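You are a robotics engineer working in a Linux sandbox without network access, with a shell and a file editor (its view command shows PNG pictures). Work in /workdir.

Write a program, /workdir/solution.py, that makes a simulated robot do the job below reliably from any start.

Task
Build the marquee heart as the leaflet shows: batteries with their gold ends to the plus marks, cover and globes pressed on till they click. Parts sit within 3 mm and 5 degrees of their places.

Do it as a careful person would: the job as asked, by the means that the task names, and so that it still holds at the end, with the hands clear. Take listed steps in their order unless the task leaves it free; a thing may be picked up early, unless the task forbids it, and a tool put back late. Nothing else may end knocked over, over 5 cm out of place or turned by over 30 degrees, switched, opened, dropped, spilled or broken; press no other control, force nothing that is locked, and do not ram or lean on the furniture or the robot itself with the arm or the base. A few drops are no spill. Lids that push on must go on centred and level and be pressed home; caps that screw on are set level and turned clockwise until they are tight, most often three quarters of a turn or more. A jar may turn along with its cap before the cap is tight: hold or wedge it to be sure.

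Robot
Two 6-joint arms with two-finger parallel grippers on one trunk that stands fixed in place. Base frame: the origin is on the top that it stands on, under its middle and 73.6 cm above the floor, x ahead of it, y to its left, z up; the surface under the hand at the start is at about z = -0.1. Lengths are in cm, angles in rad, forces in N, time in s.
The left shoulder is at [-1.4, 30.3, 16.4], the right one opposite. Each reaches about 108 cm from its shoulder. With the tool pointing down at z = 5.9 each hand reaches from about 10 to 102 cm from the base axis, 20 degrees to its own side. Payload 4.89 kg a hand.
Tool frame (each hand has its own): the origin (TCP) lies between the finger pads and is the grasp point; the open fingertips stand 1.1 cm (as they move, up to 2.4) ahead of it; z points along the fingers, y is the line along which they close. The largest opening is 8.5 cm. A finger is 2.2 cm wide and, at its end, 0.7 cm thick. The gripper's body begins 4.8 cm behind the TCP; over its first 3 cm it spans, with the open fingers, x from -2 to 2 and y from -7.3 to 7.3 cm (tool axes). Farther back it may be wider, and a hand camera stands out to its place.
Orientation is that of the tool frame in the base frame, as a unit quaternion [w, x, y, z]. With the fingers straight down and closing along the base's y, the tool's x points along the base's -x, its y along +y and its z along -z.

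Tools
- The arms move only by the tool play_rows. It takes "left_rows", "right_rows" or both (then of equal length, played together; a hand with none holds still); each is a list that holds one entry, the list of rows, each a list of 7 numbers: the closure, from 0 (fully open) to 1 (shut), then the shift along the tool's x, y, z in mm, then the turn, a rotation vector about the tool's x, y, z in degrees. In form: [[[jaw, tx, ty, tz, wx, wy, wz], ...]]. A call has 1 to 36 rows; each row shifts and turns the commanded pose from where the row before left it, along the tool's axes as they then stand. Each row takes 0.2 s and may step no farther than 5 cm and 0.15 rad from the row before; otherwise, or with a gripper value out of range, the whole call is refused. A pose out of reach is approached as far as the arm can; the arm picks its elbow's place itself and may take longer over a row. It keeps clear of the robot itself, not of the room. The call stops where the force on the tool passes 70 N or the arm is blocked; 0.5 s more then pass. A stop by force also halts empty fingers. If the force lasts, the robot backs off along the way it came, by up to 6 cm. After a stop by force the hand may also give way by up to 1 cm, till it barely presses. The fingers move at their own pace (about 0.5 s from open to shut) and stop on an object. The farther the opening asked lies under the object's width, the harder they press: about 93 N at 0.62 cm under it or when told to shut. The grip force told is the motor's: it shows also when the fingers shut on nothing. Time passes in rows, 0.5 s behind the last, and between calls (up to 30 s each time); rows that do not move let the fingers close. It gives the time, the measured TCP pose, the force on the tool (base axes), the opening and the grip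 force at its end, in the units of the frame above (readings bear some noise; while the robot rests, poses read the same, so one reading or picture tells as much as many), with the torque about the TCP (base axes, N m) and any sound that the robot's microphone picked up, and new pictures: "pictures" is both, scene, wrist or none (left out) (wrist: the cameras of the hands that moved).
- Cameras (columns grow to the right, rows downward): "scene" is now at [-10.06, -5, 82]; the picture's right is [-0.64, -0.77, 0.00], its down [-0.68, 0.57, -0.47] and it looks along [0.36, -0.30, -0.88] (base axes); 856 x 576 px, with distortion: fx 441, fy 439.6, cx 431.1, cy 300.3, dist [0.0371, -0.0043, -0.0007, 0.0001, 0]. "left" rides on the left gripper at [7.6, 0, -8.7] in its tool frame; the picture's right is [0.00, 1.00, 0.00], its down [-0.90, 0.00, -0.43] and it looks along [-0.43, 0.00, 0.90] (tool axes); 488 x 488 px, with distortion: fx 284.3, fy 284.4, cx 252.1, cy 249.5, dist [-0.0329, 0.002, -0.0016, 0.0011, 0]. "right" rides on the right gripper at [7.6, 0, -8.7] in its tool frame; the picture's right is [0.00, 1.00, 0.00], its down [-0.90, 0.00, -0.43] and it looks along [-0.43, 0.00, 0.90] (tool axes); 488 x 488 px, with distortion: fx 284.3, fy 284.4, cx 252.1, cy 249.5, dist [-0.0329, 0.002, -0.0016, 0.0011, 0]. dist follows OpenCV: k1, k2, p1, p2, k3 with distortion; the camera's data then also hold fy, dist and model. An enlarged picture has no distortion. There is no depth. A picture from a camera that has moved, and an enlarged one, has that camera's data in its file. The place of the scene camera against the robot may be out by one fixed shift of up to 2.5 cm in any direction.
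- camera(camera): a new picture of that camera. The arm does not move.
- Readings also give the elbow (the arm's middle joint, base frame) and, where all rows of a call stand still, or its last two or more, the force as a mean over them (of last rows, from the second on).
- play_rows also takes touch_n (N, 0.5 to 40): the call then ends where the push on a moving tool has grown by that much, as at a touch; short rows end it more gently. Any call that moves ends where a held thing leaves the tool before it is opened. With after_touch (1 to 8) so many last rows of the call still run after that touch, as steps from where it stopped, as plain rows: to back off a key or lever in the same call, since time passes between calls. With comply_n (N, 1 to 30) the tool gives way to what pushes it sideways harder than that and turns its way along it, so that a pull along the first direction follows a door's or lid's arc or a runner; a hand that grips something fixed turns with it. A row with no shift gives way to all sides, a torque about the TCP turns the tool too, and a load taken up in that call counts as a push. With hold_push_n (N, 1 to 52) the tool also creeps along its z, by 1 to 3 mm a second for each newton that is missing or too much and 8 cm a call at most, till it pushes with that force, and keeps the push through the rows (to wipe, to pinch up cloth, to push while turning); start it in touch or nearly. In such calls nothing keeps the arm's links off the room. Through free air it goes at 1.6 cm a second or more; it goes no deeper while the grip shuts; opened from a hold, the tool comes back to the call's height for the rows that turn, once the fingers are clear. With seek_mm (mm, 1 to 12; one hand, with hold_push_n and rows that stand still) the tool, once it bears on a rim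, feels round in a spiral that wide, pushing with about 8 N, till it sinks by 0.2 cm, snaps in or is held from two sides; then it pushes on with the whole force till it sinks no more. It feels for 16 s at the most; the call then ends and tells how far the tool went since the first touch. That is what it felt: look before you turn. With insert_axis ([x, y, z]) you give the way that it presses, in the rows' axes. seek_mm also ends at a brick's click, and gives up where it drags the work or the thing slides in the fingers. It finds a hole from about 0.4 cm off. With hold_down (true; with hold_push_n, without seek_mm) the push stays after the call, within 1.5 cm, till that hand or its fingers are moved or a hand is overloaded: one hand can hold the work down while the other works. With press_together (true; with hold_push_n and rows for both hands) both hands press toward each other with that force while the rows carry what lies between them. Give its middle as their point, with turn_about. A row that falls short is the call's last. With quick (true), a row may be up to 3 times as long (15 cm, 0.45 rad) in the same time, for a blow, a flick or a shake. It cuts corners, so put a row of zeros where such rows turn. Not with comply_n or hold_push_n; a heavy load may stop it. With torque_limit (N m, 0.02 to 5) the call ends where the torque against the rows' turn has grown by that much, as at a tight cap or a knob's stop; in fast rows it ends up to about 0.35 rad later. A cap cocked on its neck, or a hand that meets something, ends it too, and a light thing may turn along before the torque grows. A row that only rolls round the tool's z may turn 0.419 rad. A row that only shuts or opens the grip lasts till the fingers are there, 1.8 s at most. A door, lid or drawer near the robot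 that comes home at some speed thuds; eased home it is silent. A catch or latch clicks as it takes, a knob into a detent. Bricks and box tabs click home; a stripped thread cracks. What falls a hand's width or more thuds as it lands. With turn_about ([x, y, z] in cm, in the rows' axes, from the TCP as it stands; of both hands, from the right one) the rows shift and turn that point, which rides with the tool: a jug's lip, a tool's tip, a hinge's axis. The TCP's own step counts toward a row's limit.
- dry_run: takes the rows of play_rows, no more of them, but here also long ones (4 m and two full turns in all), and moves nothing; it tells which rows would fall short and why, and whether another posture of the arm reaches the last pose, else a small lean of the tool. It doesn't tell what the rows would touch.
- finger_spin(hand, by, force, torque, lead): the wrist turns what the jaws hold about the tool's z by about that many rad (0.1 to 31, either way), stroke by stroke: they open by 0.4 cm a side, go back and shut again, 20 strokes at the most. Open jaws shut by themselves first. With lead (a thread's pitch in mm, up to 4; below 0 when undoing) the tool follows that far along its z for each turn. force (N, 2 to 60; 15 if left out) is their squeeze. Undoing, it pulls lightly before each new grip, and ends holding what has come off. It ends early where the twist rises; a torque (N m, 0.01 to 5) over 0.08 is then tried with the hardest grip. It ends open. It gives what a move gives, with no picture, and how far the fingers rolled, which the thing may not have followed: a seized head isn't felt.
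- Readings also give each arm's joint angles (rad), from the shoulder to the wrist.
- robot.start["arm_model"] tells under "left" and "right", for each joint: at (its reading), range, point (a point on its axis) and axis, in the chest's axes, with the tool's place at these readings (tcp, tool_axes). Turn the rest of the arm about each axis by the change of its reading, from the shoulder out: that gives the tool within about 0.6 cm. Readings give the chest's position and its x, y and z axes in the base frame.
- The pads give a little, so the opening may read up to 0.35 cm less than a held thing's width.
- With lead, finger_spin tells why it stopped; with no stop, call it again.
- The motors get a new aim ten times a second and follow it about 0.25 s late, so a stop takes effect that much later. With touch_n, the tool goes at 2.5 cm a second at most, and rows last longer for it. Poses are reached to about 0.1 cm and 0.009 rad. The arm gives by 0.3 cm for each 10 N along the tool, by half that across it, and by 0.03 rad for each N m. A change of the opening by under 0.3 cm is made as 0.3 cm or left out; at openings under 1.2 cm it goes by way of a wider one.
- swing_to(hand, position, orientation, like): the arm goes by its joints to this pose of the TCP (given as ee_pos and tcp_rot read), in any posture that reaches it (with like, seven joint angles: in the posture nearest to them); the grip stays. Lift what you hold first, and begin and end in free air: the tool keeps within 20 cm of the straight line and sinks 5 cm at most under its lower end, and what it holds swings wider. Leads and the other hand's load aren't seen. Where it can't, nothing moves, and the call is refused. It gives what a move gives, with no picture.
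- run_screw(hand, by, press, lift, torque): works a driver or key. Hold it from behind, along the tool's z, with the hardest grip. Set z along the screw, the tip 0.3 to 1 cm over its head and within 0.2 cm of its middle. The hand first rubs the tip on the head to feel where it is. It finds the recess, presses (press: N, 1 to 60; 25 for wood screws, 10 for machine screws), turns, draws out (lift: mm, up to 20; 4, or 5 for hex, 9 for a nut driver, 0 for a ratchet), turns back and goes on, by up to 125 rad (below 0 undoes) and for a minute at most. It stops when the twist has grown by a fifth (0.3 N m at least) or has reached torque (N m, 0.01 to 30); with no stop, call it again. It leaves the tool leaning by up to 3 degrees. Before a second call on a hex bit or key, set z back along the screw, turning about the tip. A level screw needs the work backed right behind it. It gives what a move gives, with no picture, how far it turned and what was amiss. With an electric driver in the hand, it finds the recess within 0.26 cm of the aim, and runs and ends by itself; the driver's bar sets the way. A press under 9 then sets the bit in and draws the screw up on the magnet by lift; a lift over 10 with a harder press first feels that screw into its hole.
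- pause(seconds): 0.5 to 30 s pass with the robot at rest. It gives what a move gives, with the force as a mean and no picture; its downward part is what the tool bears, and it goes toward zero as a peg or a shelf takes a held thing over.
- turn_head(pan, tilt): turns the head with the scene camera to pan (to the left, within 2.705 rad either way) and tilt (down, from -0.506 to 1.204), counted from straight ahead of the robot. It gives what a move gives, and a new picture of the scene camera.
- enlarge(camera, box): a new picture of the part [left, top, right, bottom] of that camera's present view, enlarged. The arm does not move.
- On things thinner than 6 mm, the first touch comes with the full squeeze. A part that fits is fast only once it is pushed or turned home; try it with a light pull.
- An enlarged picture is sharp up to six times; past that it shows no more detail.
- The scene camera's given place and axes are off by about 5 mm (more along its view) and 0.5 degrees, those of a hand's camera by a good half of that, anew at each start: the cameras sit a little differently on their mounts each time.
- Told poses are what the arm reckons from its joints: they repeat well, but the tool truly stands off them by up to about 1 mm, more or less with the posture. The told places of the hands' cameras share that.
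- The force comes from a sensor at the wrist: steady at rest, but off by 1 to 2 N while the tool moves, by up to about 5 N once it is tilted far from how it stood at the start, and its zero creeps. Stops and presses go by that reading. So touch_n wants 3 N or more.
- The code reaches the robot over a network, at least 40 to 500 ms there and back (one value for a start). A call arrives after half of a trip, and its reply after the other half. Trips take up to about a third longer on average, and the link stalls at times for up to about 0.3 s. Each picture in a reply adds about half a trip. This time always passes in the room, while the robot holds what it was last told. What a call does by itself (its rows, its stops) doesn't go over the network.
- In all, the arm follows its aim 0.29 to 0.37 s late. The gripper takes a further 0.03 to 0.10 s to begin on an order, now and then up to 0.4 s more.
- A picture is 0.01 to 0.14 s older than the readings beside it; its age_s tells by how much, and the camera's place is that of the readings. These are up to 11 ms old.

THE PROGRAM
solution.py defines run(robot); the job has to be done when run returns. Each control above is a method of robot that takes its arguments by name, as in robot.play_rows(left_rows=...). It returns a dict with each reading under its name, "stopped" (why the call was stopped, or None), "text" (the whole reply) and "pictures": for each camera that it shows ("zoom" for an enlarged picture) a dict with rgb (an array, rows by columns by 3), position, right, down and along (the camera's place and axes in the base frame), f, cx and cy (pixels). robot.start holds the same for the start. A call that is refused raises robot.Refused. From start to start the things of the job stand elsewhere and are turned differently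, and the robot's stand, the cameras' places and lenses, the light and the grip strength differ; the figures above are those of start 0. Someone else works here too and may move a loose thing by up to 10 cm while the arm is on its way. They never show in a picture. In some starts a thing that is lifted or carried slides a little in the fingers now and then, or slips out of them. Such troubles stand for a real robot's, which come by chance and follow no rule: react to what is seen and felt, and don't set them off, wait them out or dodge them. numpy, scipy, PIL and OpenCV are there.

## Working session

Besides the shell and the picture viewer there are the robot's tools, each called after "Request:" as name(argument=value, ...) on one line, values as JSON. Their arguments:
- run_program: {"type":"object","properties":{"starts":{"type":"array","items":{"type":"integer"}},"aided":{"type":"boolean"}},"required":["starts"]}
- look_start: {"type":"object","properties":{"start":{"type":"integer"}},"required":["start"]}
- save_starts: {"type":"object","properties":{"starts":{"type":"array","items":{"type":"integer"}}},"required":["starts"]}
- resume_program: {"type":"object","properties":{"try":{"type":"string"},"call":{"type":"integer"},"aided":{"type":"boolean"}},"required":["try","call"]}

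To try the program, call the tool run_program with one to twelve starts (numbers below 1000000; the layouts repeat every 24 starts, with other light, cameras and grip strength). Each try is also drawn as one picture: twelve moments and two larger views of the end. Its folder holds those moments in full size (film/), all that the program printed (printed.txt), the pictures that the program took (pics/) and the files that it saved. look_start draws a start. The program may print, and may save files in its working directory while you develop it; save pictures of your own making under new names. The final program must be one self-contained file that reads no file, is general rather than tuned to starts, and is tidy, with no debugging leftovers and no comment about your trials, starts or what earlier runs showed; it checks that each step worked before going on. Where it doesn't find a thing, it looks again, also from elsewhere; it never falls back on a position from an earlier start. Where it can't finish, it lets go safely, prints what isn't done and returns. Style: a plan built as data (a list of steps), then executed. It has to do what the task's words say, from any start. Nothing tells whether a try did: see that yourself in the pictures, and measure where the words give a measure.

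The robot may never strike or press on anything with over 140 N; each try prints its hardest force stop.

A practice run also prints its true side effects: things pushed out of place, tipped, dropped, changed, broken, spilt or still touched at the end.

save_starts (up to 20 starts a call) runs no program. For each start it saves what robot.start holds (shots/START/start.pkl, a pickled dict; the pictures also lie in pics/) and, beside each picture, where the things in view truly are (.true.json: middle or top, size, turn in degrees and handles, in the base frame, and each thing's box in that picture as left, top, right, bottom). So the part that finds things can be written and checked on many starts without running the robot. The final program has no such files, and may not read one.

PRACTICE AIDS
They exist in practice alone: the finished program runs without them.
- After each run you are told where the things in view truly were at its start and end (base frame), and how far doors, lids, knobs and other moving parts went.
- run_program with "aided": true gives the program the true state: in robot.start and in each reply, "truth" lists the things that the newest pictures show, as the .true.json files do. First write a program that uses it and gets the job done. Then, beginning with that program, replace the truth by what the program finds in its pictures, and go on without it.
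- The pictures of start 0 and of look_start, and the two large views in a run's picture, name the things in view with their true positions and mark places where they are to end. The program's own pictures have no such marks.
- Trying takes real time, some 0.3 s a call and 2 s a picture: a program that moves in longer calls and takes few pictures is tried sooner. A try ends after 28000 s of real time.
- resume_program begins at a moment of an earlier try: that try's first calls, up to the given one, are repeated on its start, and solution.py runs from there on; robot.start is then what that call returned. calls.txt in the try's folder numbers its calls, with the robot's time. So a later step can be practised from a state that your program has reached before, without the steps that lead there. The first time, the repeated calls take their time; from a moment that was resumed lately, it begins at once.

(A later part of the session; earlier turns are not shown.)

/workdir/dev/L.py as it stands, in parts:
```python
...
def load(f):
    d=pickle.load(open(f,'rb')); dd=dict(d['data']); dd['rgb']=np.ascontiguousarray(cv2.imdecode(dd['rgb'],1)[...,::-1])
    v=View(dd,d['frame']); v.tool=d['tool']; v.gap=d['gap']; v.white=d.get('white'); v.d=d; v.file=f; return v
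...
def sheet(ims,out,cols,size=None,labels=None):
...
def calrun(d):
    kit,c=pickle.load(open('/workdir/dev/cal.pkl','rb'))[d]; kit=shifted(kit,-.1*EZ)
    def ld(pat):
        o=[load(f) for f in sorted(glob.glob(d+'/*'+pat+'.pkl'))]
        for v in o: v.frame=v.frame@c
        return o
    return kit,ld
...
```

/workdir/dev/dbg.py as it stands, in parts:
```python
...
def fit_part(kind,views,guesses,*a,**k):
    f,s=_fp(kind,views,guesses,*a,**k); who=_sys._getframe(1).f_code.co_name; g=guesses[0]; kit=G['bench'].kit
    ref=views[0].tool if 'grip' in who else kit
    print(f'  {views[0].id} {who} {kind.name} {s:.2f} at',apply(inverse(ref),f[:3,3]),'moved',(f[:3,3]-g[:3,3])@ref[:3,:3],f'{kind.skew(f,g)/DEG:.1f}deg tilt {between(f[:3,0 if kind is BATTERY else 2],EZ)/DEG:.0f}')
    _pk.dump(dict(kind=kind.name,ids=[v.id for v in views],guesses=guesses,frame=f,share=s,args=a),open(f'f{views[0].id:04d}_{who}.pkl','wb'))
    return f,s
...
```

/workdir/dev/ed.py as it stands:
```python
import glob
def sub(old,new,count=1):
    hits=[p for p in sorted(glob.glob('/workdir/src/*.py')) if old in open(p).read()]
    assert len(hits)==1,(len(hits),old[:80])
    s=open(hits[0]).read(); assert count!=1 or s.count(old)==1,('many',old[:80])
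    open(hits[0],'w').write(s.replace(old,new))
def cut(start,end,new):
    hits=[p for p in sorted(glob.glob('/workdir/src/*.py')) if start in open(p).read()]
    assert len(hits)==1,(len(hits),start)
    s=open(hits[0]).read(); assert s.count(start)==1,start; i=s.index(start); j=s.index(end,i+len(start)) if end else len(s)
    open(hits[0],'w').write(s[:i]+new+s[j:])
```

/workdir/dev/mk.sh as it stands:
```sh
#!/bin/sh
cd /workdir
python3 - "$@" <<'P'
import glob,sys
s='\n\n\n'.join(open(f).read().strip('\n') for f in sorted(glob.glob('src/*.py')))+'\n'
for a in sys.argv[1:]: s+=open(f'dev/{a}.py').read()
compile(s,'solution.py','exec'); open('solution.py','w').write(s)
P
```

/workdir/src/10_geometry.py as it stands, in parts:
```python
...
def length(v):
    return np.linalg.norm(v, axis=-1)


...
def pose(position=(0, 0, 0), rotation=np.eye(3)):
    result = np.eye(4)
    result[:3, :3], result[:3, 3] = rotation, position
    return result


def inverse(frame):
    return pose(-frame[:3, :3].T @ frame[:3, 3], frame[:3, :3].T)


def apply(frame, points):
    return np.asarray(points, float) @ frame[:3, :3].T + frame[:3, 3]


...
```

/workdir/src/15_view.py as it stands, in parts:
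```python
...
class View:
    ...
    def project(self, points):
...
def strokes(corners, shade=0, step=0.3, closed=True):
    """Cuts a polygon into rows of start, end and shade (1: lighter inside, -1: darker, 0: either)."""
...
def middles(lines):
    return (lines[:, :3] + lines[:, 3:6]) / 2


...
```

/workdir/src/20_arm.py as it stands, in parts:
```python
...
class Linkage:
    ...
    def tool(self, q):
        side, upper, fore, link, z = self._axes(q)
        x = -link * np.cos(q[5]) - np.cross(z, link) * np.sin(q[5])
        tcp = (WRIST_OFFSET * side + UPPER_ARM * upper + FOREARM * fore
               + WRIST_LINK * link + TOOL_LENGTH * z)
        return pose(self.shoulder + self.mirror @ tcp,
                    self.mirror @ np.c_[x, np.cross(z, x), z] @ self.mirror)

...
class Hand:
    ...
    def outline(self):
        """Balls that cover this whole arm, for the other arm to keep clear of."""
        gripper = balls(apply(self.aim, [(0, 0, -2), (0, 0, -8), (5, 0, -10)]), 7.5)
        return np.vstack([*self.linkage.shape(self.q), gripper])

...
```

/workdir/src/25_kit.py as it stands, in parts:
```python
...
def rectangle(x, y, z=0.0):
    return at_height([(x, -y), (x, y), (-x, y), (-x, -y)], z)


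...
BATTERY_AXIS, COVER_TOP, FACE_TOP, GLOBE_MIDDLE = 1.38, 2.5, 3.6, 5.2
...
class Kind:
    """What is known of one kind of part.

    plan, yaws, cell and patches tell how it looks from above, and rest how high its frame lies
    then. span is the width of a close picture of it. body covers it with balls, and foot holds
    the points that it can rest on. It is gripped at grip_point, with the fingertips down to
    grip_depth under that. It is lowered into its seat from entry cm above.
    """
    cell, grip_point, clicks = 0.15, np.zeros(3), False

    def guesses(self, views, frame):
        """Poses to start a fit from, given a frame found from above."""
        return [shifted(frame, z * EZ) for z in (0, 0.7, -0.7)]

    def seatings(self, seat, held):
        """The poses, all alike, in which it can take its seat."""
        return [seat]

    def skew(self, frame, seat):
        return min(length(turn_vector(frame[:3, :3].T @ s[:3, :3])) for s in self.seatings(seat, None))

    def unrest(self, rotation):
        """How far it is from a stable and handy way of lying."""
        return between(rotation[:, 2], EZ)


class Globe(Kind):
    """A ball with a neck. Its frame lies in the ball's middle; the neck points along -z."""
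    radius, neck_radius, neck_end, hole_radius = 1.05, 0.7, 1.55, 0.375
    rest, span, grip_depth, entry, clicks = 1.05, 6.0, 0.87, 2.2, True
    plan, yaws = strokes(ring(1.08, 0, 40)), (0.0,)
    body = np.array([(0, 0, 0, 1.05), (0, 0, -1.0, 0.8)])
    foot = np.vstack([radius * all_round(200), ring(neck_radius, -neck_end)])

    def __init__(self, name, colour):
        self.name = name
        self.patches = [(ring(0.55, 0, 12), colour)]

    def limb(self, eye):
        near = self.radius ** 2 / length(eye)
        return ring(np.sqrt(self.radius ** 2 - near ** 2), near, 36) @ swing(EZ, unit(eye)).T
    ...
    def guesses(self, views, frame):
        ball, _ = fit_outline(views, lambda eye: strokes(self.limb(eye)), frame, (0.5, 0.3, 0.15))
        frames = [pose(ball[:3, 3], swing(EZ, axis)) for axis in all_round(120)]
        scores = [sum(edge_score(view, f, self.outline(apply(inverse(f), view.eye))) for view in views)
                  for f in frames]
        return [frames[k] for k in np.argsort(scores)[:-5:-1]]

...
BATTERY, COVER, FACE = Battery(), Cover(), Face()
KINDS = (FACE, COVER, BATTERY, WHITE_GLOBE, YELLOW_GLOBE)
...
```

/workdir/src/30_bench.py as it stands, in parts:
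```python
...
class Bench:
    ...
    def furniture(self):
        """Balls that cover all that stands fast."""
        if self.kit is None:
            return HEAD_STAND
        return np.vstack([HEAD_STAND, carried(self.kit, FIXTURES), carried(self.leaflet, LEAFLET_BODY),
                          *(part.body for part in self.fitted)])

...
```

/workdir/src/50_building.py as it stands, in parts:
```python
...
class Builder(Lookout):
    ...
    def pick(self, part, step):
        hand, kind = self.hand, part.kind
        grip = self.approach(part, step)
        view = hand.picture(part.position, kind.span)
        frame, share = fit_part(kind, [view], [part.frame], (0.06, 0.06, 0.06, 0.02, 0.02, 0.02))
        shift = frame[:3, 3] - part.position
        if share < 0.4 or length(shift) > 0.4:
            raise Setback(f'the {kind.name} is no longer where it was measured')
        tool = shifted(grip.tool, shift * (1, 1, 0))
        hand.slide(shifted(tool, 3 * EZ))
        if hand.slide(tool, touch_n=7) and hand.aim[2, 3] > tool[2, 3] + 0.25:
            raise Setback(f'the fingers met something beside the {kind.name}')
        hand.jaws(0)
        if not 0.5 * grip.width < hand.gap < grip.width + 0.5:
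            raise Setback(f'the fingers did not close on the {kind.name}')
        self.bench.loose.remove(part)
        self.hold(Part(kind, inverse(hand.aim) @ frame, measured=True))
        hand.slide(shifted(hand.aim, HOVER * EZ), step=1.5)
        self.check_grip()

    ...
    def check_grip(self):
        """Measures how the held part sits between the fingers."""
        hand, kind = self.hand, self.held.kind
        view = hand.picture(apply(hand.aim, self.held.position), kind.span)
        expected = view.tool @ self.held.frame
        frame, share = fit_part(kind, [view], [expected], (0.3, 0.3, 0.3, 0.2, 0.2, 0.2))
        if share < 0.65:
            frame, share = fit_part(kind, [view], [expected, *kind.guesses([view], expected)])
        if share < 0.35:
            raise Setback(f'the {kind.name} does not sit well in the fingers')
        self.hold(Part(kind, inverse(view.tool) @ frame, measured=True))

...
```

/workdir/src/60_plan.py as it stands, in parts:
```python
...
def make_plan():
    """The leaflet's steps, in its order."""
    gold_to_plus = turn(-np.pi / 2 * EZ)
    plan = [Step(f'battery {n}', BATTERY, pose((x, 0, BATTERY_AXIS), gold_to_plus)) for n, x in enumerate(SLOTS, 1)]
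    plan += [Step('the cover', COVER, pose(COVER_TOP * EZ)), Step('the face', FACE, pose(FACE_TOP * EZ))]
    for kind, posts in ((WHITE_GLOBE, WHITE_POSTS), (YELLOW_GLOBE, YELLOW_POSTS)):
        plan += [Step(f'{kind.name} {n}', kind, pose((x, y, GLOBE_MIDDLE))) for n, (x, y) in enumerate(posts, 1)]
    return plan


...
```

Request:
run_program(starts=[0])

```text
start 0: the program crashed; ended at 317 s after 218 calls; force stops 0; side effects: none; picture: runs/011_start0/film.png
truly, at the start (base frame, cm): heart face middle [31.7, -13.7, 2.7], turned -31.0 degrees; battery middle [5.4, -75.6, 0.7], turned 130.0 degrees; battery middle [24.1, -63.4, 1.5], turned 89.0 degrees; battery cover middle [22.4, -73.6, 1.3], turned -17.0 degrees; bulb globe middle [36.2, -73.1, 1.9], turned 6.0 degrees; bulb globe middle [28.4, -62.0, 1.9], turned 22.0 degrees; bulb globe middle [45.4, -54.8, 1.9], turned -32.0 degrees; bulb globe middle [27.7, -81.9, 1.9], turned -94.0 degrees; bulb globe middle [32.3, -69.6, 2.1], turned -92.0 degrees; bulb globe middle [44.5, -87.6, 1.9], turned -180.0 degrees; bulb globe middle [48.6, -81.8, 1.0], turned -50.0 degrees; bulb globe middle [33.2, -92.4, 0.9], turned -142.0 degrees; bulb globe middle [38.3, -62.9, 1.9], turned -153.0 degrees
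truly, at the end (base frame, cm): heart face middle [31.7, -13.7, 2.7], turned -31.0 degrees; battery middle [18.8, -83.4, 1.5], turned -73.0 degrees; battery cover middle [22.4, -73.6, 1.3], turned -17.0 degrees; bulb globe middle [45.4, -55.0, 1.8], turned -87.0 degrees; bulb globe middle [27.4, -82.0, 1.8], turned -154.0 degrees; bulb globe middle [32.3, -69.6, 2.1], turned -92.0 degrees; bulb globe middle [44.3, -87.8, 1.8], turned -134.0 degrees; bulb globe middle [33.2, -92.4, 0.9], turned -142.0 degrees; project board middle [31.2, -46.8, 1.0], turned -92.0 degrees; heart shell middle [31.5, -46.8, 3.2], turned -92.0 degrees; blue shorts middle [12.5, 15.9, 3.1], its own corners (two of the hem, then the upper outer ends) [[8.1, 17.5, 0.1], [8.8, 4.7, 0.1], [19.7, 3.9, 0.5], [22.6, 16.8, 0.2]], the middle of its top edge [14.7, 8.1, 0.1], 18% lying open
0.01] 0.1deg tilt 90
  117 check_grip battery 1.00 at [-0.05  0.01  1.92] moved [-0.05  0.01  0.01] 3.3deg tilt 93
  117 SET DOWN
  126 study battery 0.86 at [-12.   -37.07   0.62] moved [ 0.02  0.06 -0.07] 2.5deg tilt 90
  130 grip right yaw -72 lean -0 roll 0 w 1.43 open 2.63 cost 1.00
  131 pick battery 0.78 at [-11.99 -37.12   0.67] moved [ 0.02 -0.05  0.05] 0.3deg tilt 90
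  136 check_grip battery 1.00 at [0.02 0.03 1.91] moved [0.02 0.03 0.03] 1.9deg tilt 91
  136 SET DOWN
  145 study battery 0.86 at [-12.07 -36.92   0.62] moved [ 0.07 -0.02 -0.07] 2.4deg tilt 90
  149 grip right yaw -73 lean 0 roll 0 w 1.43 open 2.63 cost 1.00
  150 pick battery 0.87 at [-12.06 -36.96   0.67] moved [ 0.01 -0.03  0.04] 0.5deg tilt 90
  155 check_grip battery 1.00 at [0.02 0.02 1.9 ] moved [0.02 0.02 0.02] 0.4deg tilt 90
  155 SET DOWN
  164 study battery 0.90 at [-11.95 -36.99   0.56] moved [-0.04  0.05 -0.13] 2.2deg tilt 90
  168 grip right yaw -73 lean 0 roll 0 w 1.43 open 2.63 cost 1.00
  169 pick battery 0.76 at [-11.91 -37.06   0.62] moved [ 0.04 -0.07  0.06] 0.5deg tilt 90
  174 check_grip battery 1.00 at [0.03 0.   1.86] moved [ 0.03  0.   -0.  ] 3.4deg tilt 93
  174 SET DOWN
  183 study battery 0.82 at [-11.99 -37.     0.65] moved [-0.02  0.01 -0.04] 2.3deg tilt 90
  187 grip right yaw -73 lean -0 roll 0 w 1.43 open 2.63 cost 1.00
  188 pick battery 0.76 at [-11.95 -37.03   0.69] moved [ 0.04 -0.04  0.04] 0.3deg tilt 90
  193 check_grip battery 0.97 at [-0.04  0.02  1.92] moved [-0.04  0.02  0.04] 3.0deg tilt 93
  193 SET DOWN
  202 study battery 0.78 at [-11.96 -37.02   0.64] moved [ 0.02  0.02 -0.05] 2.5deg tilt 90
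  206 grip right yaw -73 lean -0 roll 0 w 1.43 open 2.63 cost 1.00
  207 pick battery 0.77 at [-11.94 -37.06   0.67] moved [ 0.02 -0.04  0.03] 0.2deg tilt 90
  212 check_grip battery 0.97 at [0.05 0.02 1.9 ] moved [0.05 0.02 0.01] 0.8deg tilt 91
  212 SET DOWN
END calls 218 t 317 cpu 18
Traceback (most recent call last):
  File "solution.py", line 1567, in run
    try: _run(robot)
         ~~~~^^^^^^^
  File "solution.py", line 1513, in run
    builder.do(step)
    ~~~~~~~~~~^^^^^^
  File "solution.py", line 1555, in g
    r=f(self,*a,**k)
  File "solution.py", line 1476, in do
    raise Setback('gave up')
<run_path>.Setback: gave up
```

```bash
cd /workdir && head -40 runs/011_start0/printed.txt
```

```text
  9 calibrate shell 0.97 [ 32.26 -46.88   0.81] moved [-0.17  0.02  0.27] [-0.03  0.02  0.1 ]
  32 survey f[-2, 33] w[13, -7] w[11, -24] y[18, -34] y[14, -40] w[3, -45] c[-9, -27] b[-26, -30] b[-8, -17] w[2, -23] w[5, -26] y[7, -16] y[-4, -16] y[-3, -35] leaflet [23.82 -0.15 12.57]
== battery 1 call 32 t 54 cpu 9
  35 study battery 0.69 at [-25.68 -29.79  -0.25] moved [ 0.18 -0.06 -0.03] 3.2deg tilt 89
  39 grip right yaw 131 lean -1 roll 0 w 1.43 open 2.63 cost 0.00
  40 pick battery 0.91 at [-25.7  -29.8   -0.23] moved [-0.02 -0.02  0.02] 0.1deg tilt 89
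  45 check_grip battery 1.00 at [-0.02  0.02  2.01] moved [-0.02  0.02  0.11] 0.6deg tilt 89
  48 check_grip battery 1.00 at [0.11 0.02 1.83] moved [ 0.13 -0.   -0.19] 4.2deg tilt 95
   insert 49 yaw -93 lean -4 roll -0 gap 1.43 grip 93.1 [ 0.5  0.4 -0.5]
      True aim 1.69 is [-0.01 -0.07  1.7 ] F [0.5 0.  1.3] gap 1.43
      True aim 1.49 is [-0.   -0.06  1.69] F [-1.1  1.6  6.7] gap 1.43
      True aim 1.29 is [ 0.01 -0.06  1.68] F [-2.3  2.7 12.9] gap 1.43
      True aim 1.09 is [ 0.02 -0.05  1.67] F [-3.4  4.8 18.8] gap 1.43
  60 inspect battery 0.55 at [-1.13 -0.07  2.23] moved [ 0.02 -0.07  0.85] 19.1deg tilt 71
== battery 2 call 65 t 96 cpu 10
  69 study battery 0.66 at [ -7.52 -16.89   0.65] moved [ 0.09 -0.05 -0.07] 1.2deg tilt 90
  73 grip right yaw -1 lean 0 roll 0 w 4.81 open 6.01 cost 3.60
  74 pick battery 0.91 at [ -7.49 -16.88   0.66] moved [0.03 0.   0.01] 0.1deg tilt 90
  79 check_grip battery 0.96 at [-0.03  0.02  1.67] moved [-0.03  0.02  0.05] 1.9deg tilt 88
  79 SET DOWN
  88 study battery 0.92 at [-12.   -37.02   0.66] moved [ 0.23  0.01 -0.03] 2.6deg tilt 89
  92 grip right yaw 18 lean -1 roll 0 w 1.43 open 2.63 cost 1.00
  93 pick battery 0.98 at [-12.02 -37.02   0.65] moved [-0.02 -0.   -0.01] 0.2deg tilt 89
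  98 check_grip battery 0.97 at [0.05 0.01 1.92] moved [ 0.05  0.01 -0.02] 0.8deg tilt 90
  98 SET DOWN
  107 study battery 0.79 at [-12.01 -36.92   0.67] moved [ 0.    0.07 -0.02] 2.4deg tilt 90
  111 grip right yaw -73 lean -0 roll 0 w 1.43 open 2.63 cost 1.00
  112 pick battery 0.78 at [-12.01 -36.93   0.68] moved [ 0.   -0.01  0.01] 0.1deg tilt 90
  117 check_grip battery 1.00 at [-0.05  0.01  1.92] moved [-0.05  0.01  0.01] 3.3deg tilt 93
  117 SET DOWN
  126 study battery 0.86 at [-12.   -37.07   0.62] moved [ 0.02  0.06 -0.07] 2.5deg tilt 90
  130 grip right yaw -72 lean -0 roll 0 w 1.43 open 2.63 cost 1.00
  131 pick battery 0.78 at [-11.99 -37.12   0.67] moved [ 0.02 -0.05  0.05] 0.3deg tilt 90
  136 check_grip battery 1.00 at [0.02 0.03 1.91] moved [0.02 0.03 0.03] 1.9deg tilt 91
  136 SET DOWN
  145 study battery 0.86 at [-12.07 -36.92   0.62] moved [ 0.07 -0.02 -0.07] 2.4deg tilt 90
  149 grip right yaw -73 lean 0 roll 0 w 1.43 open 2.63 cost 1.00
  150 pick battery 0.87 at [-12.06 -36.96   0.67] moved [ 0.01 -0.03  0.04] 0.5deg tilt 90
  155 check_grip battery 1.00 at [0.02 0.02 1.9 ] moved [0.02 0.02 0.02] 0.4deg tilt 90
  155 SET DOWN
```

```bash
cd /workdir && cat > dev/sf.py <<'E'
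# show fits: sf.py run size cols id id ...   (id: a fit or a view)
from L import *
d=sys.argv[1] if '/' in sys.argv[1] else glob.glob('runs/'+sys.argv[1].replace('_','_start'))[0]
K={k.name:k for k in KINDS}; ims=[];lab=[]
for i in sys.argv[4:]:
    fs=glob.glob(f'{d}/f{int(i):04d}*.pkl')
    if not fs: v=load(glob.glob(f'{d}/v{int(i):04d}*')[0]); ims.append(v.rgb); lab.append(v.file.split('/')[-1][1:-4]); continue
    F=pickle.load(open(fs[0],'rb'))
    for j in F['ids']:
        v=load(glob.glob(f'{d}/v{j:04d}*')[0]); im=v.rgb.copy(); f=F['frame']
        for p in v.project(apply(f,middles(K[F['kind']].outline(apply(inverse(f),v.eye))))): cv2.circle(im,tuple(int(x*16) for x in p),24,(255,0,255),-1,cv2.LINE_AA,4)
        ims.append(im); lab.append(v.file.split('/')[-1][1:-4]+f" {F['share']:.2f}")
sheet(ims,'a',int(sys.argv[3]),int(sys.argv[2]),lab)
E
python3 dev/sf.py 011_0 370 4 45 48 60
```

```text
(no output)
```

View /workdir/pics/a.png

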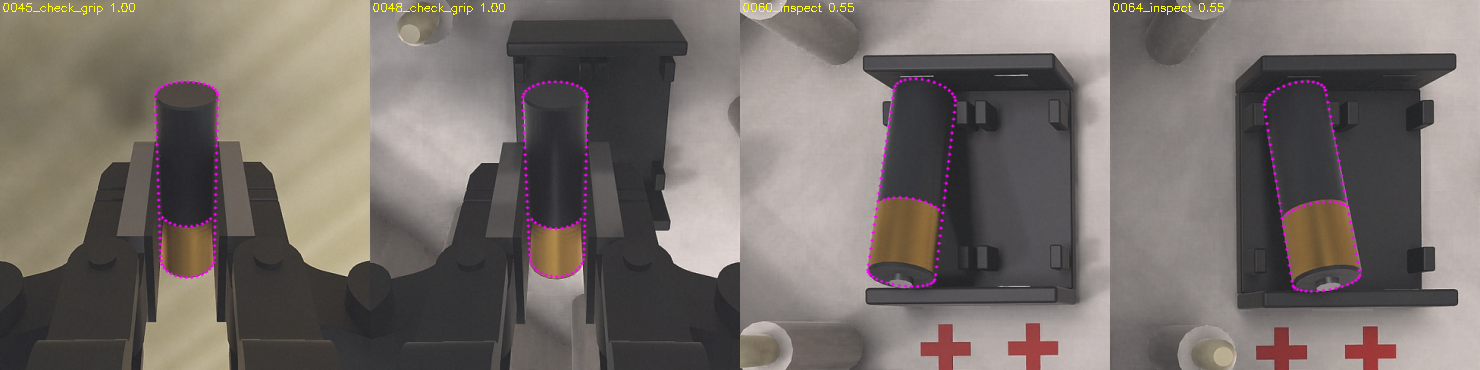

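```bash
cd /workdir && cat > dev/t.py <<'E'
from ed import *
sub("""        frame, share = fit_part(kind, [view], [expected], (0.3, 0.3, 0.3, 0.2, 0.2, 0.2))
        if share < 0.65:
            frame, share = fit_part(kind, [view], [expected, *kind.guesses([view], expected)])
""","""        frame, share = fit_part(kind, [view], [expected], kind.steady)
        if share < 0.7 or length(frame[:3, 3] - expected[:3, 3]) > 0.15:
            frame, share = fit_part(kind, [view], [frame], 5 * kind.steady)
        if share < 0.6:
            frame, share = fit_part(kind, [view], [frame, *kind.guesses([view], expected)])
""")
sub("""    cell, grip_point, clicks = 0.15, np.zeros(3), False
""","""    cell, grip_point, clicks = 0.15, np.zeros(3), False
    steady = np.repeat([0.025, 0.008], 3)
""")
sub("""    body = np.array([(0, 0, 0, 1.05), (0, 0, -1.0, 0.8)])
""","""    steady = np.repeat([0.04, 0.1], 3)
    body = np.array([(0, 0, 0, 1.05), (0, 0, -1.0, 0.8)])
""")
sub("[part.frame], (0.06, 0.06, 0.06, 0.02, 0.02, 0.02))","[part.frame], 1.5 * kind.steady)")
sub("*(part.body for part in self.fitted)])","*(part.body for part in self.fitted if part.kind is not BATTERY)])")
sub("pose((x, 0, BATTERY_AXIS)","pose((x, 0.05, BATTERY_AXIS)")
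E
python3 dev/t.py; dev/mk.sh dbg e6
```

```text
(no output)
```

Request:
run_program(starts=[0])

```text
start 0: the program ran to its end; ended at 396 s after 286 calls; force stops 0; side effects: none; picture: runs/012_start0/film.png
truly, at the start (base frame, cm): heart face middle [31.7, -13.7, 2.7], turned -31.0 degrees; battery middle [5.4, -75.6, 0.7], turned 130.0 degrees; battery middle [24.1, -63.4, 1.5], turned 89.0 degrees; battery cover middle [22.4, -73.6, 1.3], turned -17.0 degrees; bulb globe middle [36.2, -73.1, 1.9], turned 6.0 degrees; bulb globe middle [28.4, -62.0, 1.9], turned 22.0 degrees; bulb globe middle [45.4, -54.8, 1.9], turned -32.0 degrees; bulb globe middle [27.7, -81.9, 1.9], turned -94.0 degrees; bulb globe middle [32.3, -69.6, 2.1], turned -92.0 degrees; bulb globe middle [44.5, -87.6, 1.9], turned -180.0 degrees; bulb globe middle [48.6, -81.8, 1.0], turned -50.0 degrees; bulb globe middle [33.2, -92.4, 0.9], turned -142.0 degrees; bulb globe middle [38.3, -62.9, 1.9], turned -153.0 degrees
truly, at the end (base frame, cm): heart face middle [31.7, -46.8, 5.6], turned -93.0 degrees; bulb globe middle [28.6, -62.2, 1.9], turned -56.0 degrees; bulb globe middle [28.1, -50.7, 6.0], turned -19.0 degrees; bulb globe middle [28.5, -42.6, 6.0], turned 25.0 degrees; bulb globe middle [48.6, -81.8, 1.0], turned -50.0 degrees; project board middle [31.2, -46.8, 1.0], turned -92.0 degrees; heart shell middle [31.6, -46.8, 3.2], turned -92.0 degrees; marquee heart leaflet middle [58.0, -47.9, 13.2], turned -92.0 degrees; blue shorts middle [12.5, 15.9, 3.1], its own corners (two of the hem, then the upper outer ends) [[8.1, 17.5, 0.1], [8.8, 4.7, 0.1], [19.7, 3.9, 0.5], [22.6, 16.8, 0.2]], the middle of its top edge [14.7, 8.1,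 0.1], 18% lying open
3 -0.  ] 0.1deg tilt 0
  224 check_grip white globe 0.90 at [-0.01  0.01  1.53] moved [-0.01  0.01 -0.  ] 1.0deg tilt 1
  227 check_grip white globe 0.90 at [-0.01  0.01  1.53] moved [-0.  0. -0.] 0.1deg tilt 0
   insert 228 yaw -136 lean 1 roll -1 gap 2.08 grip 92.6 [ 0.9  0.5 -0.4]
   [call 229 play_rows] ['heard: snap']
      True aim 0.24 is [-0.02  0.03  0.23] F [-0.1 -0.7 -0.9] gap 2.08
      True aim 0.04 is [-0.02  0.03  0.23] F [-1.2  0.   3.8] gap 2.08
      True aim -0.16 is [-0.02  0.02  0.23] F [-1.9  1.4 10.7] gap 2.08
      True aim -0.36 is [-0.01  0.02  0.23] F [-3.5  3.1 16.6] gap 2.08
      True aim -0.56 is [-0.01  0.03  0.23] F [-4.4 -0.2 21.8] gap 2.08
      True aim -0.76 is [0.   0.02 0.22] F [-5.3  0.4 27.6] gap 2.08
      True aim -0.96 is [0.   0.01 0.22] F [-4.7  4.7 33.6] gap 2.08
      True aim -1.16 is [0.01 0.01 0.22] F [-7.7  3.4 39.7] gap 2.08
      True aim -1.36 is [0.03 0.   0.22] F [-9.   4.4 45.2] gap 2.08
  246 inspect shell 0.82 [ 32.25 -46.89   0.78] moved [ 0.04  0.02 -0.01] [-0.   -0.   -0.13]
  245 inspect white globe 0.87 at [-3.98 -4.03  5.5 ] moved [-0.01 -0.02  0.3 ] 1.8deg tilt 2
== white globe 2 call 249 t 346 cpu 20
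  252 study white globe 0.94 at [ 11.26 -24.02   1.  ] moved [-0.  0. -0.] 10.5deg tilt 90
  256 grip right yaw -99 lean 50 roll 0 w 2.10 open 3.30 cost 0.70
  257 pick white globe 1.00 at [ 11.27 -24.01   1.01] moved [0.02 0.02 0.01] 0.1deg tilt 90
  262 check_grip white globe 1.00 at [-0.48  0.01  1.78] moved [-0.01  0.01 -0.01] 1.0deg tilt 90
  264 check_grip white globe 0.80 at [-0.48  0.02  1.77] moved [-0.01  0.   -0.  ] 0.8deg tilt 1
   insert 265 yaw -170 lean -40 roll -0 gap 2.0 grip 93.0 [ 0.9  1.  -0.6]
   [call 266 play_rows] ['heard: snap']
      True aim 0.28 is [0.04 0.02 0.28] F [-0.1 -0.2 -2.5] gap 2.0
      True aim 0.08 is [0.03 0.02 0.25] F [-1.1  0.   3.8] gap 2.0
      True aim -0.12 is [0.04 0.02 0.24] F [-2.5  0.  11.1] gap 2.0
      True aim -0.32 is [0.05 0.03 0.23] F [-4.1  0.4 19. ] gap 2.0
      True aim -0.52 is [0.09 0.03 0.23] F [-5.5  0.5 26.4] gap 2.0
      True aim -0.72 is [0.1  0.03 0.23] F [-6.8  0.5 33.5] gap 2.0
      True aim -0.92 is [0.11 0.03 0.22] F [-8.2  0.4 41.4] gap 2.0
      True aim -1.12 is [0.12 0.03 0.22] F [-9.7  0.5 48.7] gap 2.0
  282 inspect shell 0.80 [ 32.34 -46.87   0.79] moved [0.1  0.02 0.01] [ 0.   -0.   -0.13]
  281 inspect white globe 0.87 at [-3.99  4.03  5.41] moved [-0.02  0.02  0.21] 1.0deg tilt 1
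END calls 286 t 395 cpu 22
```

```bash
cd /workdir && head -92 runs/012_start0/printed.txt | cut -c1-130
```

```text
  9 calibrate shell 0.97 [ 32.27 -46.87   0.83] moved [-0.14  0.01  0.31] [-0.1  -0.03 -0.01]
  32 survey f[-2, 33] w[13, -7] w[12, -24] y[18, -34] y[14, -40] w[3, -45] c[-9, -27] b[-26, -30] b[-7, -17] w[2, -23] w[5, -26] y
== battery 1 call 32 t 54 cpu 9
  35 study battery 0.81 at [-25.62 -29.83  -0.26] moved [ 0.11 -0.08 -0.07] 3.0deg tilt 89
  39 grip right yaw 130 lean -1 roll 0 w 1.43 open 2.63 cost 0.00
  40 pick battery 0.89 at [-25.66 -29.84  -0.24] moved [-0.03 -0.01  0.02] 0.1deg tilt 89
  45 check_grip battery 0.93 at [-0.01  0.02  1.9 ] moved [-0.01  0.02 -0.  ] 0.2deg tilt 89
  48 check_grip battery 0.73 at [-0.01  0.02  1.9 ] moved [-0.  0. -0.] 0.0deg tilt 90
   insert 49 yaw -92 lean 0 roll -0 gap 1.43 grip 92.3 [ 0.4 -0.1 -0.3]
      True aim 0.58 is [-0.02 -0.03  0.59] F [ 0.7  0.3 -1.8] gap 1.43
      True aim 0.38 is [-0.02 -0.04  0.59] F [-0.6  0.9  2.6] gap 1.43
      True aim 0.18 is [-0.02 -0.04  0.58] F [-2.3  2.4  8.7] gap 1.43
      True aim -0.02 is [-0.01 -0.05  0.34] F [-2.3  1.8  7. ] gap 1.43
      True aim -0.22 is [ 0.   -0.04  0.2 ] F [-2.2  2.5  8.5] gap 1.43
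   [call 55 play_rows] ['heard: snap']
      True aim -0.42 is [ 0.01 -0.07  0.09] F [-3.5  3.3 12.8] gap 1.43
      True aim -0.62 is [ 0.01 -0.07  0.08] F [-4.8  5.7 18.6] gap 1.43
  63 inspect battery 0.84 at [-1.11  0.02  1.49] moved [ 0.04 -0.03  0.11] 0.8deg tilt 91
== battery 2 call 68 t 100 cpu 10
  72 study battery 0.89 at [ -7.49 -16.9    0.65] moved [-0.01 -0.06 -0.09] 1.4deg tilt 90
  76 grip right yaw -1 lean 0 roll 0 w 4.81 open 6.01 cost 3.65
  77 pick battery 0.95 at [ -7.5  -16.89   0.65] moved [-0.01  0.02 -0.  ] 0.1deg tilt 90
  82 check_grip battery 0.97 at [ 0.01 -0.    1.65] moved [ 0.01 -0.    0.01] 0.1deg tilt 90
  82 SET DOWN
  91 study battery 0.92 at [-11.88 -37.13   0.66] moved [ 0.18  0.07 -0.05] 2.5deg tilt 89
  95 grip right yaw 17 lean -1 roll 0 w 1.43 open 2.63 cost 0.00
  96 pick battery 0.96 at [-11.89 -37.15   0.65] moved [-0.01 -0.01 -0.01] 0.1deg tilt 89
  101 check_grip battery 0.66 at [0.02 0.01 1.94] moved [0.02 0.01 0.01] 0.1deg tilt 89
  101 check_grip battery 0.94 at [0.05 0.01 1.95] moved [0.04 0.01 0.01] 0.2deg tilt 89
  104 check_grip battery 0.97 at [0.06 0.02 1.95] moved [0.01 0.01 0.  ] 0.1deg tilt 90
   insert 105 yaw -92 lean -0 roll -0 gap 1.4 grip 93.0 [ 1.   0.  -0.4]
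      True aim 0.64 is [ 0.04 -0.03  0.63] F [ 0.4 -0.8 -1.3] gap 1.4
      True aim 0.44 is [ 0.03 -0.02  0.63] F [ 2.  -2.2  2. ] gap 1.4
      True aim 0.24 is [ 0.   -0.05  0.54] F [-1.5  0.3  5.9] gap 1.4
      True aim 0.04 is [ 0.   -0.04  0.54] F [-0.5 -0.3 10.9] gap 1.4
      True aim -0.16 is [ 0.01 -0.04  0.53] F [-1.5  1.2 16.5] gap 1.4
  118 inspect shell 0.99 [ 32.2  -46.87   0.79] moved [-0.07  0.02 -0.02] [-0.01  0.    0.09]
  117 inspect battery 0.82 at [1.18 0.02 1.92] moved [ 0.03 -0.03  0.54] 0.8deg tilt 91
== the cover call 122 t 176 cpu 13
  126 study cover 1.00 at [ -8.7  -27.08   0.85] moved [ 0.03  0.06 -0.14] 2.1deg tilt 1
  130 grip right yaw -107 lean 5 roll 0 w 6.50 open 7.70 cost 0.10
  131 pick cover 0.92 at [ -8.72 -27.11   0.87] moved [-0.02 -0.03  0.02] 0.8deg tilt 0
  136 check_grip cover 0.22 at [0.01 0.   1.08] moved [0.02 0.   0.02] 0.4deg tilt 0
  136 check_grip cover 0.94 at [0.38 0.02 1.17] moved [0.37 0.02 0.09] 1.2deg tilt 1
  138 check_grip cover 0.85 at [0.38 0.02 1.17] moved [ 0. -0. -0.] 0.0deg tilt 0
   insert 139 yaw -2 lean 6 roll -0 gap 6.51 grip 92.0 [ 0.9  0.2 -0.5]
      True aim 0.78 is [0.04 0.05 0.79] F [-0.3 -0.3  1.3] gap 6.51
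      True aim 0.58 is [0.04 0.04 0.76] F [-0.5 -0.8  6.2] gap 6.51
      True aim 0.38 is [0.06 0.03 0.75] F [-0.5 -0.3  9.4] gap 6.51
      True aim 0.18 is [ 0.09 -0.01  0.75] F [ 1.6  4.3 21.2] gap 6.51
      True aim -0.02 is [ 0.15 -0.01  0.75] F [ 0.1  0.8 26.3] gap 6.51
      True aim -0.22 is [ 0.24 -0.03  0.74] F [ 1.8  4.4 34.2] gap 6.51
      True aim -0.42 is [ 0.29 -0.04  0.72] F [ 3.2  1.4 33. ] gap 6.51
      True aim -0.62 is [ 0.32 -0.01  0.71] F [ 9.2  6.9 30.5] gap 6.51
      True aim -0.82 is [ 0.35 -0.01  0.68] F [ 5.5  7.5 52.8] gap 6.51
  156 inspect shell 0.91 [ 32.15 -46.87   0.79] moved [-0.05 -0.01 -0.  ] [ 0.   -0.01 -0.02]
  155 inspect cover 0.92 at [ 0.49 -0.01  3.01] moved [ 0.49 -0.01  0.51] 6.3deg tilt 6
== the face call 159 t 220 cpu 14
  162 study face 0.97 at [-1.39 33.56  0.97] moved [ 0.15 -0.07 -0.04] 5.4deg tilt 5
  166 grip right yaw -1 lean 0 roll -5 w 3.40 open 4.60 cost 0.00
  167 pick face 0.98 at [-1.43 33.53  0.94] moved [-0.04 -0.03 -0.03] 0.2deg tilt 5
  172 check_grip face 0.79 at [0.02 0.01 2.65] moved [0.02 0.01 0.02] 0.4deg tilt 5
  175 check_grip face 0.89 at [0.03 0.01 2.63] moved [ 0.02 -0.01 -0.02] 0.1deg tilt 0
   insert 176 yaw -62 lean -0 roll -0 gap 3.0 grip 92.5 [ 1.   1.5 -0.3]
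      True aim 0.27 is [ 0.09 -0.04  0.28] F [-0.2 -2.   0.9] gap 3.0
      True aim 0.07 is [0.04 0.01 0.28] F [-1.4 -2.1  5.8] gap 3.0
      True aim -0.13 is [ 0.1  -0.02  0.28] F [ 0.5 -0.8 11.9] gap 3.0
      True aim -0.33 is [ 0.1  -0.03  0.28] F [-1.7 -1.9 13.5] gap 3.0
      True aim -0.53 is [ 0.11 -0.05  0.27] F [-2.4 -1.2 23. ] gap 3.0
  189 inspect shell 0.98 [ 32.21 -46.91   0.79] moved [ 0.06 -0.03 -0.  ] [ 0.    0.   -0.01]
  188 inspect face 0.50 at [0.05 0.1  4.54] moved [0.05 0.1  0.94] 0.6deg tilt 1
== white globe 1 call 192 t 261 cpu 15
  195 study white globe 1.00 at [13.28 -7.68  1.11] moved [0. 0. 0.] 12.0deg tilt 90
  199 grip right yaw 168 lean 18 roll 0 w 2.15 open 3.35 cost 2.35
  200 pick white globe 1.00 at [13.29 -7.71  1.1 ] moved [ 0.01 -0.03 -0.01] 0.1deg tilt 90
  205 check_grip white globe 0.90 at [-0.19  0.01  1.78] moved [0.02 0.01 0.01] 1.6deg tilt 91
  205 SET DOWN
  214 study white globe 1.00 at [  1.   -22.68   1.53] moved [ 0. -0.  0.] 7.8deg tilt 0
  218 grip right yaw 151 lean 0 roll 0 w 2.10 open 3.30 cost 0.00
  219 pick white globe 1.00 at [  0.99 -22.72   1.53] moved [-0.01 -0.03 -0.  ] 0.1deg tilt 0
  224 check_grip white globe 0.90 at [-0.01  0.01  1.53] moved [-0.01  0.01 -0.  ] 1.0deg tilt 1
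  227 check_grip white globe 0.90 at [-0.01  0.01  1.53] moved [-0.  0. -0.] 0.1deg tilt 0
   insert 228 yaw -136 lean 1 roll -1 gap 2.08 grip 92.6 [ 0.9  0.5 -0.4]
   [call 229 play_rows] ['heard: snap']
      True aim 0.24 is [-0.02  0.03  0.23] F [-0.1 -0.7 -0.9] gap 2.08
      True aim 0.04 is [-0.02  0.03  0.23] F [-1.2  0.   3.8] gap 2.08
      True aim -0.16 is [-0.02  0.02  0.23] F [-1.9  1.4 10.7] gap 2.08
      True aim -0.36 is [-0.01  0.02  0.23] F [-3.5  3.1 16.6] gap 2.08
      True aim -0.56 is [-0.01  0.03  0.23] F [-4.4 -0.2 21.8] gap 2.08
      True aim -0.76 is [0.   0.02 0.22] F [-5.3  0.4 27.6] gap 2.08
      True aim -0.96 is [0.   0.01 0.22] F [-4.7  4.7 33.6] gap 2.08
      True aim -1.16 is [0.01 0.01 0.22] F [-7.7  3.4 39.7] gap 2.08
```

```bash
cd /workdir && python3 dev/sf.py 012_0 300 5 131 136 138 155 175 188 264 282
```

```text
(no output)
```

View /workdir/pics/a.png

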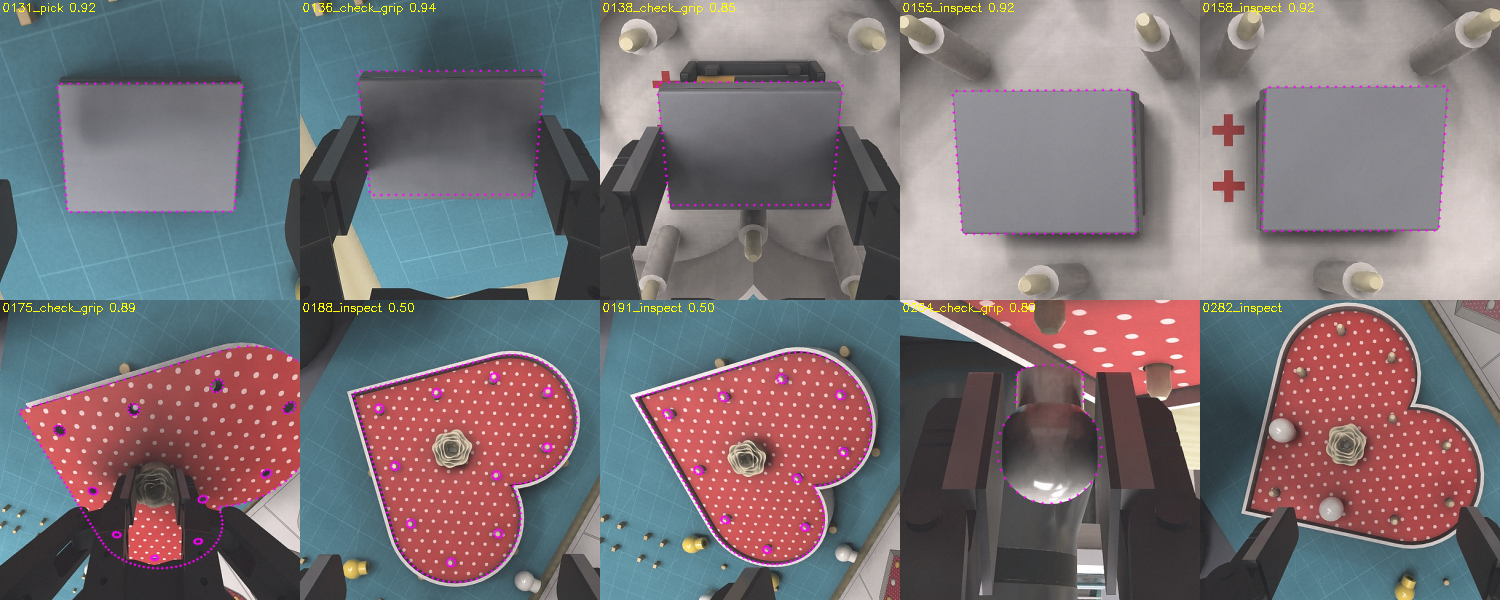

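```bash
cd /workdir && cat > dev/t.py <<'E'
from L import *
d='runs/012_start0'; ims=[]
for i in (136,138):
    v=load(glob.glob(f'{d}/v{i:04d}*')[0]); F=pickle.load(open(glob.glob(f'{d}/f0136*')[0],'rb')); v0=load(glob.glob(f'{d}/v0136*')[0])
    f=v.tool@inverse(v0.tool)@F['guesses'][0]; im=np.clip(v.rgb*1.5,0,255).astype(np.uint8)
    for z,c in((0,(255,0,255)),(-1,(0,255,0))):
        for p in v.project(apply(f,middles(strokes(rectangle(*COVER.half,z))))): cv2.circle(im,tuple(int(x*16) for x in p),20,c,-1,cv2.LINE_AA,4)
    ims.append(im)
kit,ld=calrun('runs/009_start0'); v=ld('coverB')[0]
f=[o for o in pickle.load(open('/tmp/fits.pkl','rb')) if v.file in o[1]][0][2]; im=np.clip(v.rgb*1.5,0,255).astype(np.uint8)
for z,c in((0,(255,0,255)),(-1,(0,255,0))):
    for p in v.project(apply(f,middles(strokes(rectangle(*COVER.half,z))))): cv2.circle(im,tuple(int(x*16) for x in p),20,c,-1,cv2.LINE_AA,4)
sheet(ims+[im],'a',3)
E
python3 dev/t.py
```

```text
(no output)
```

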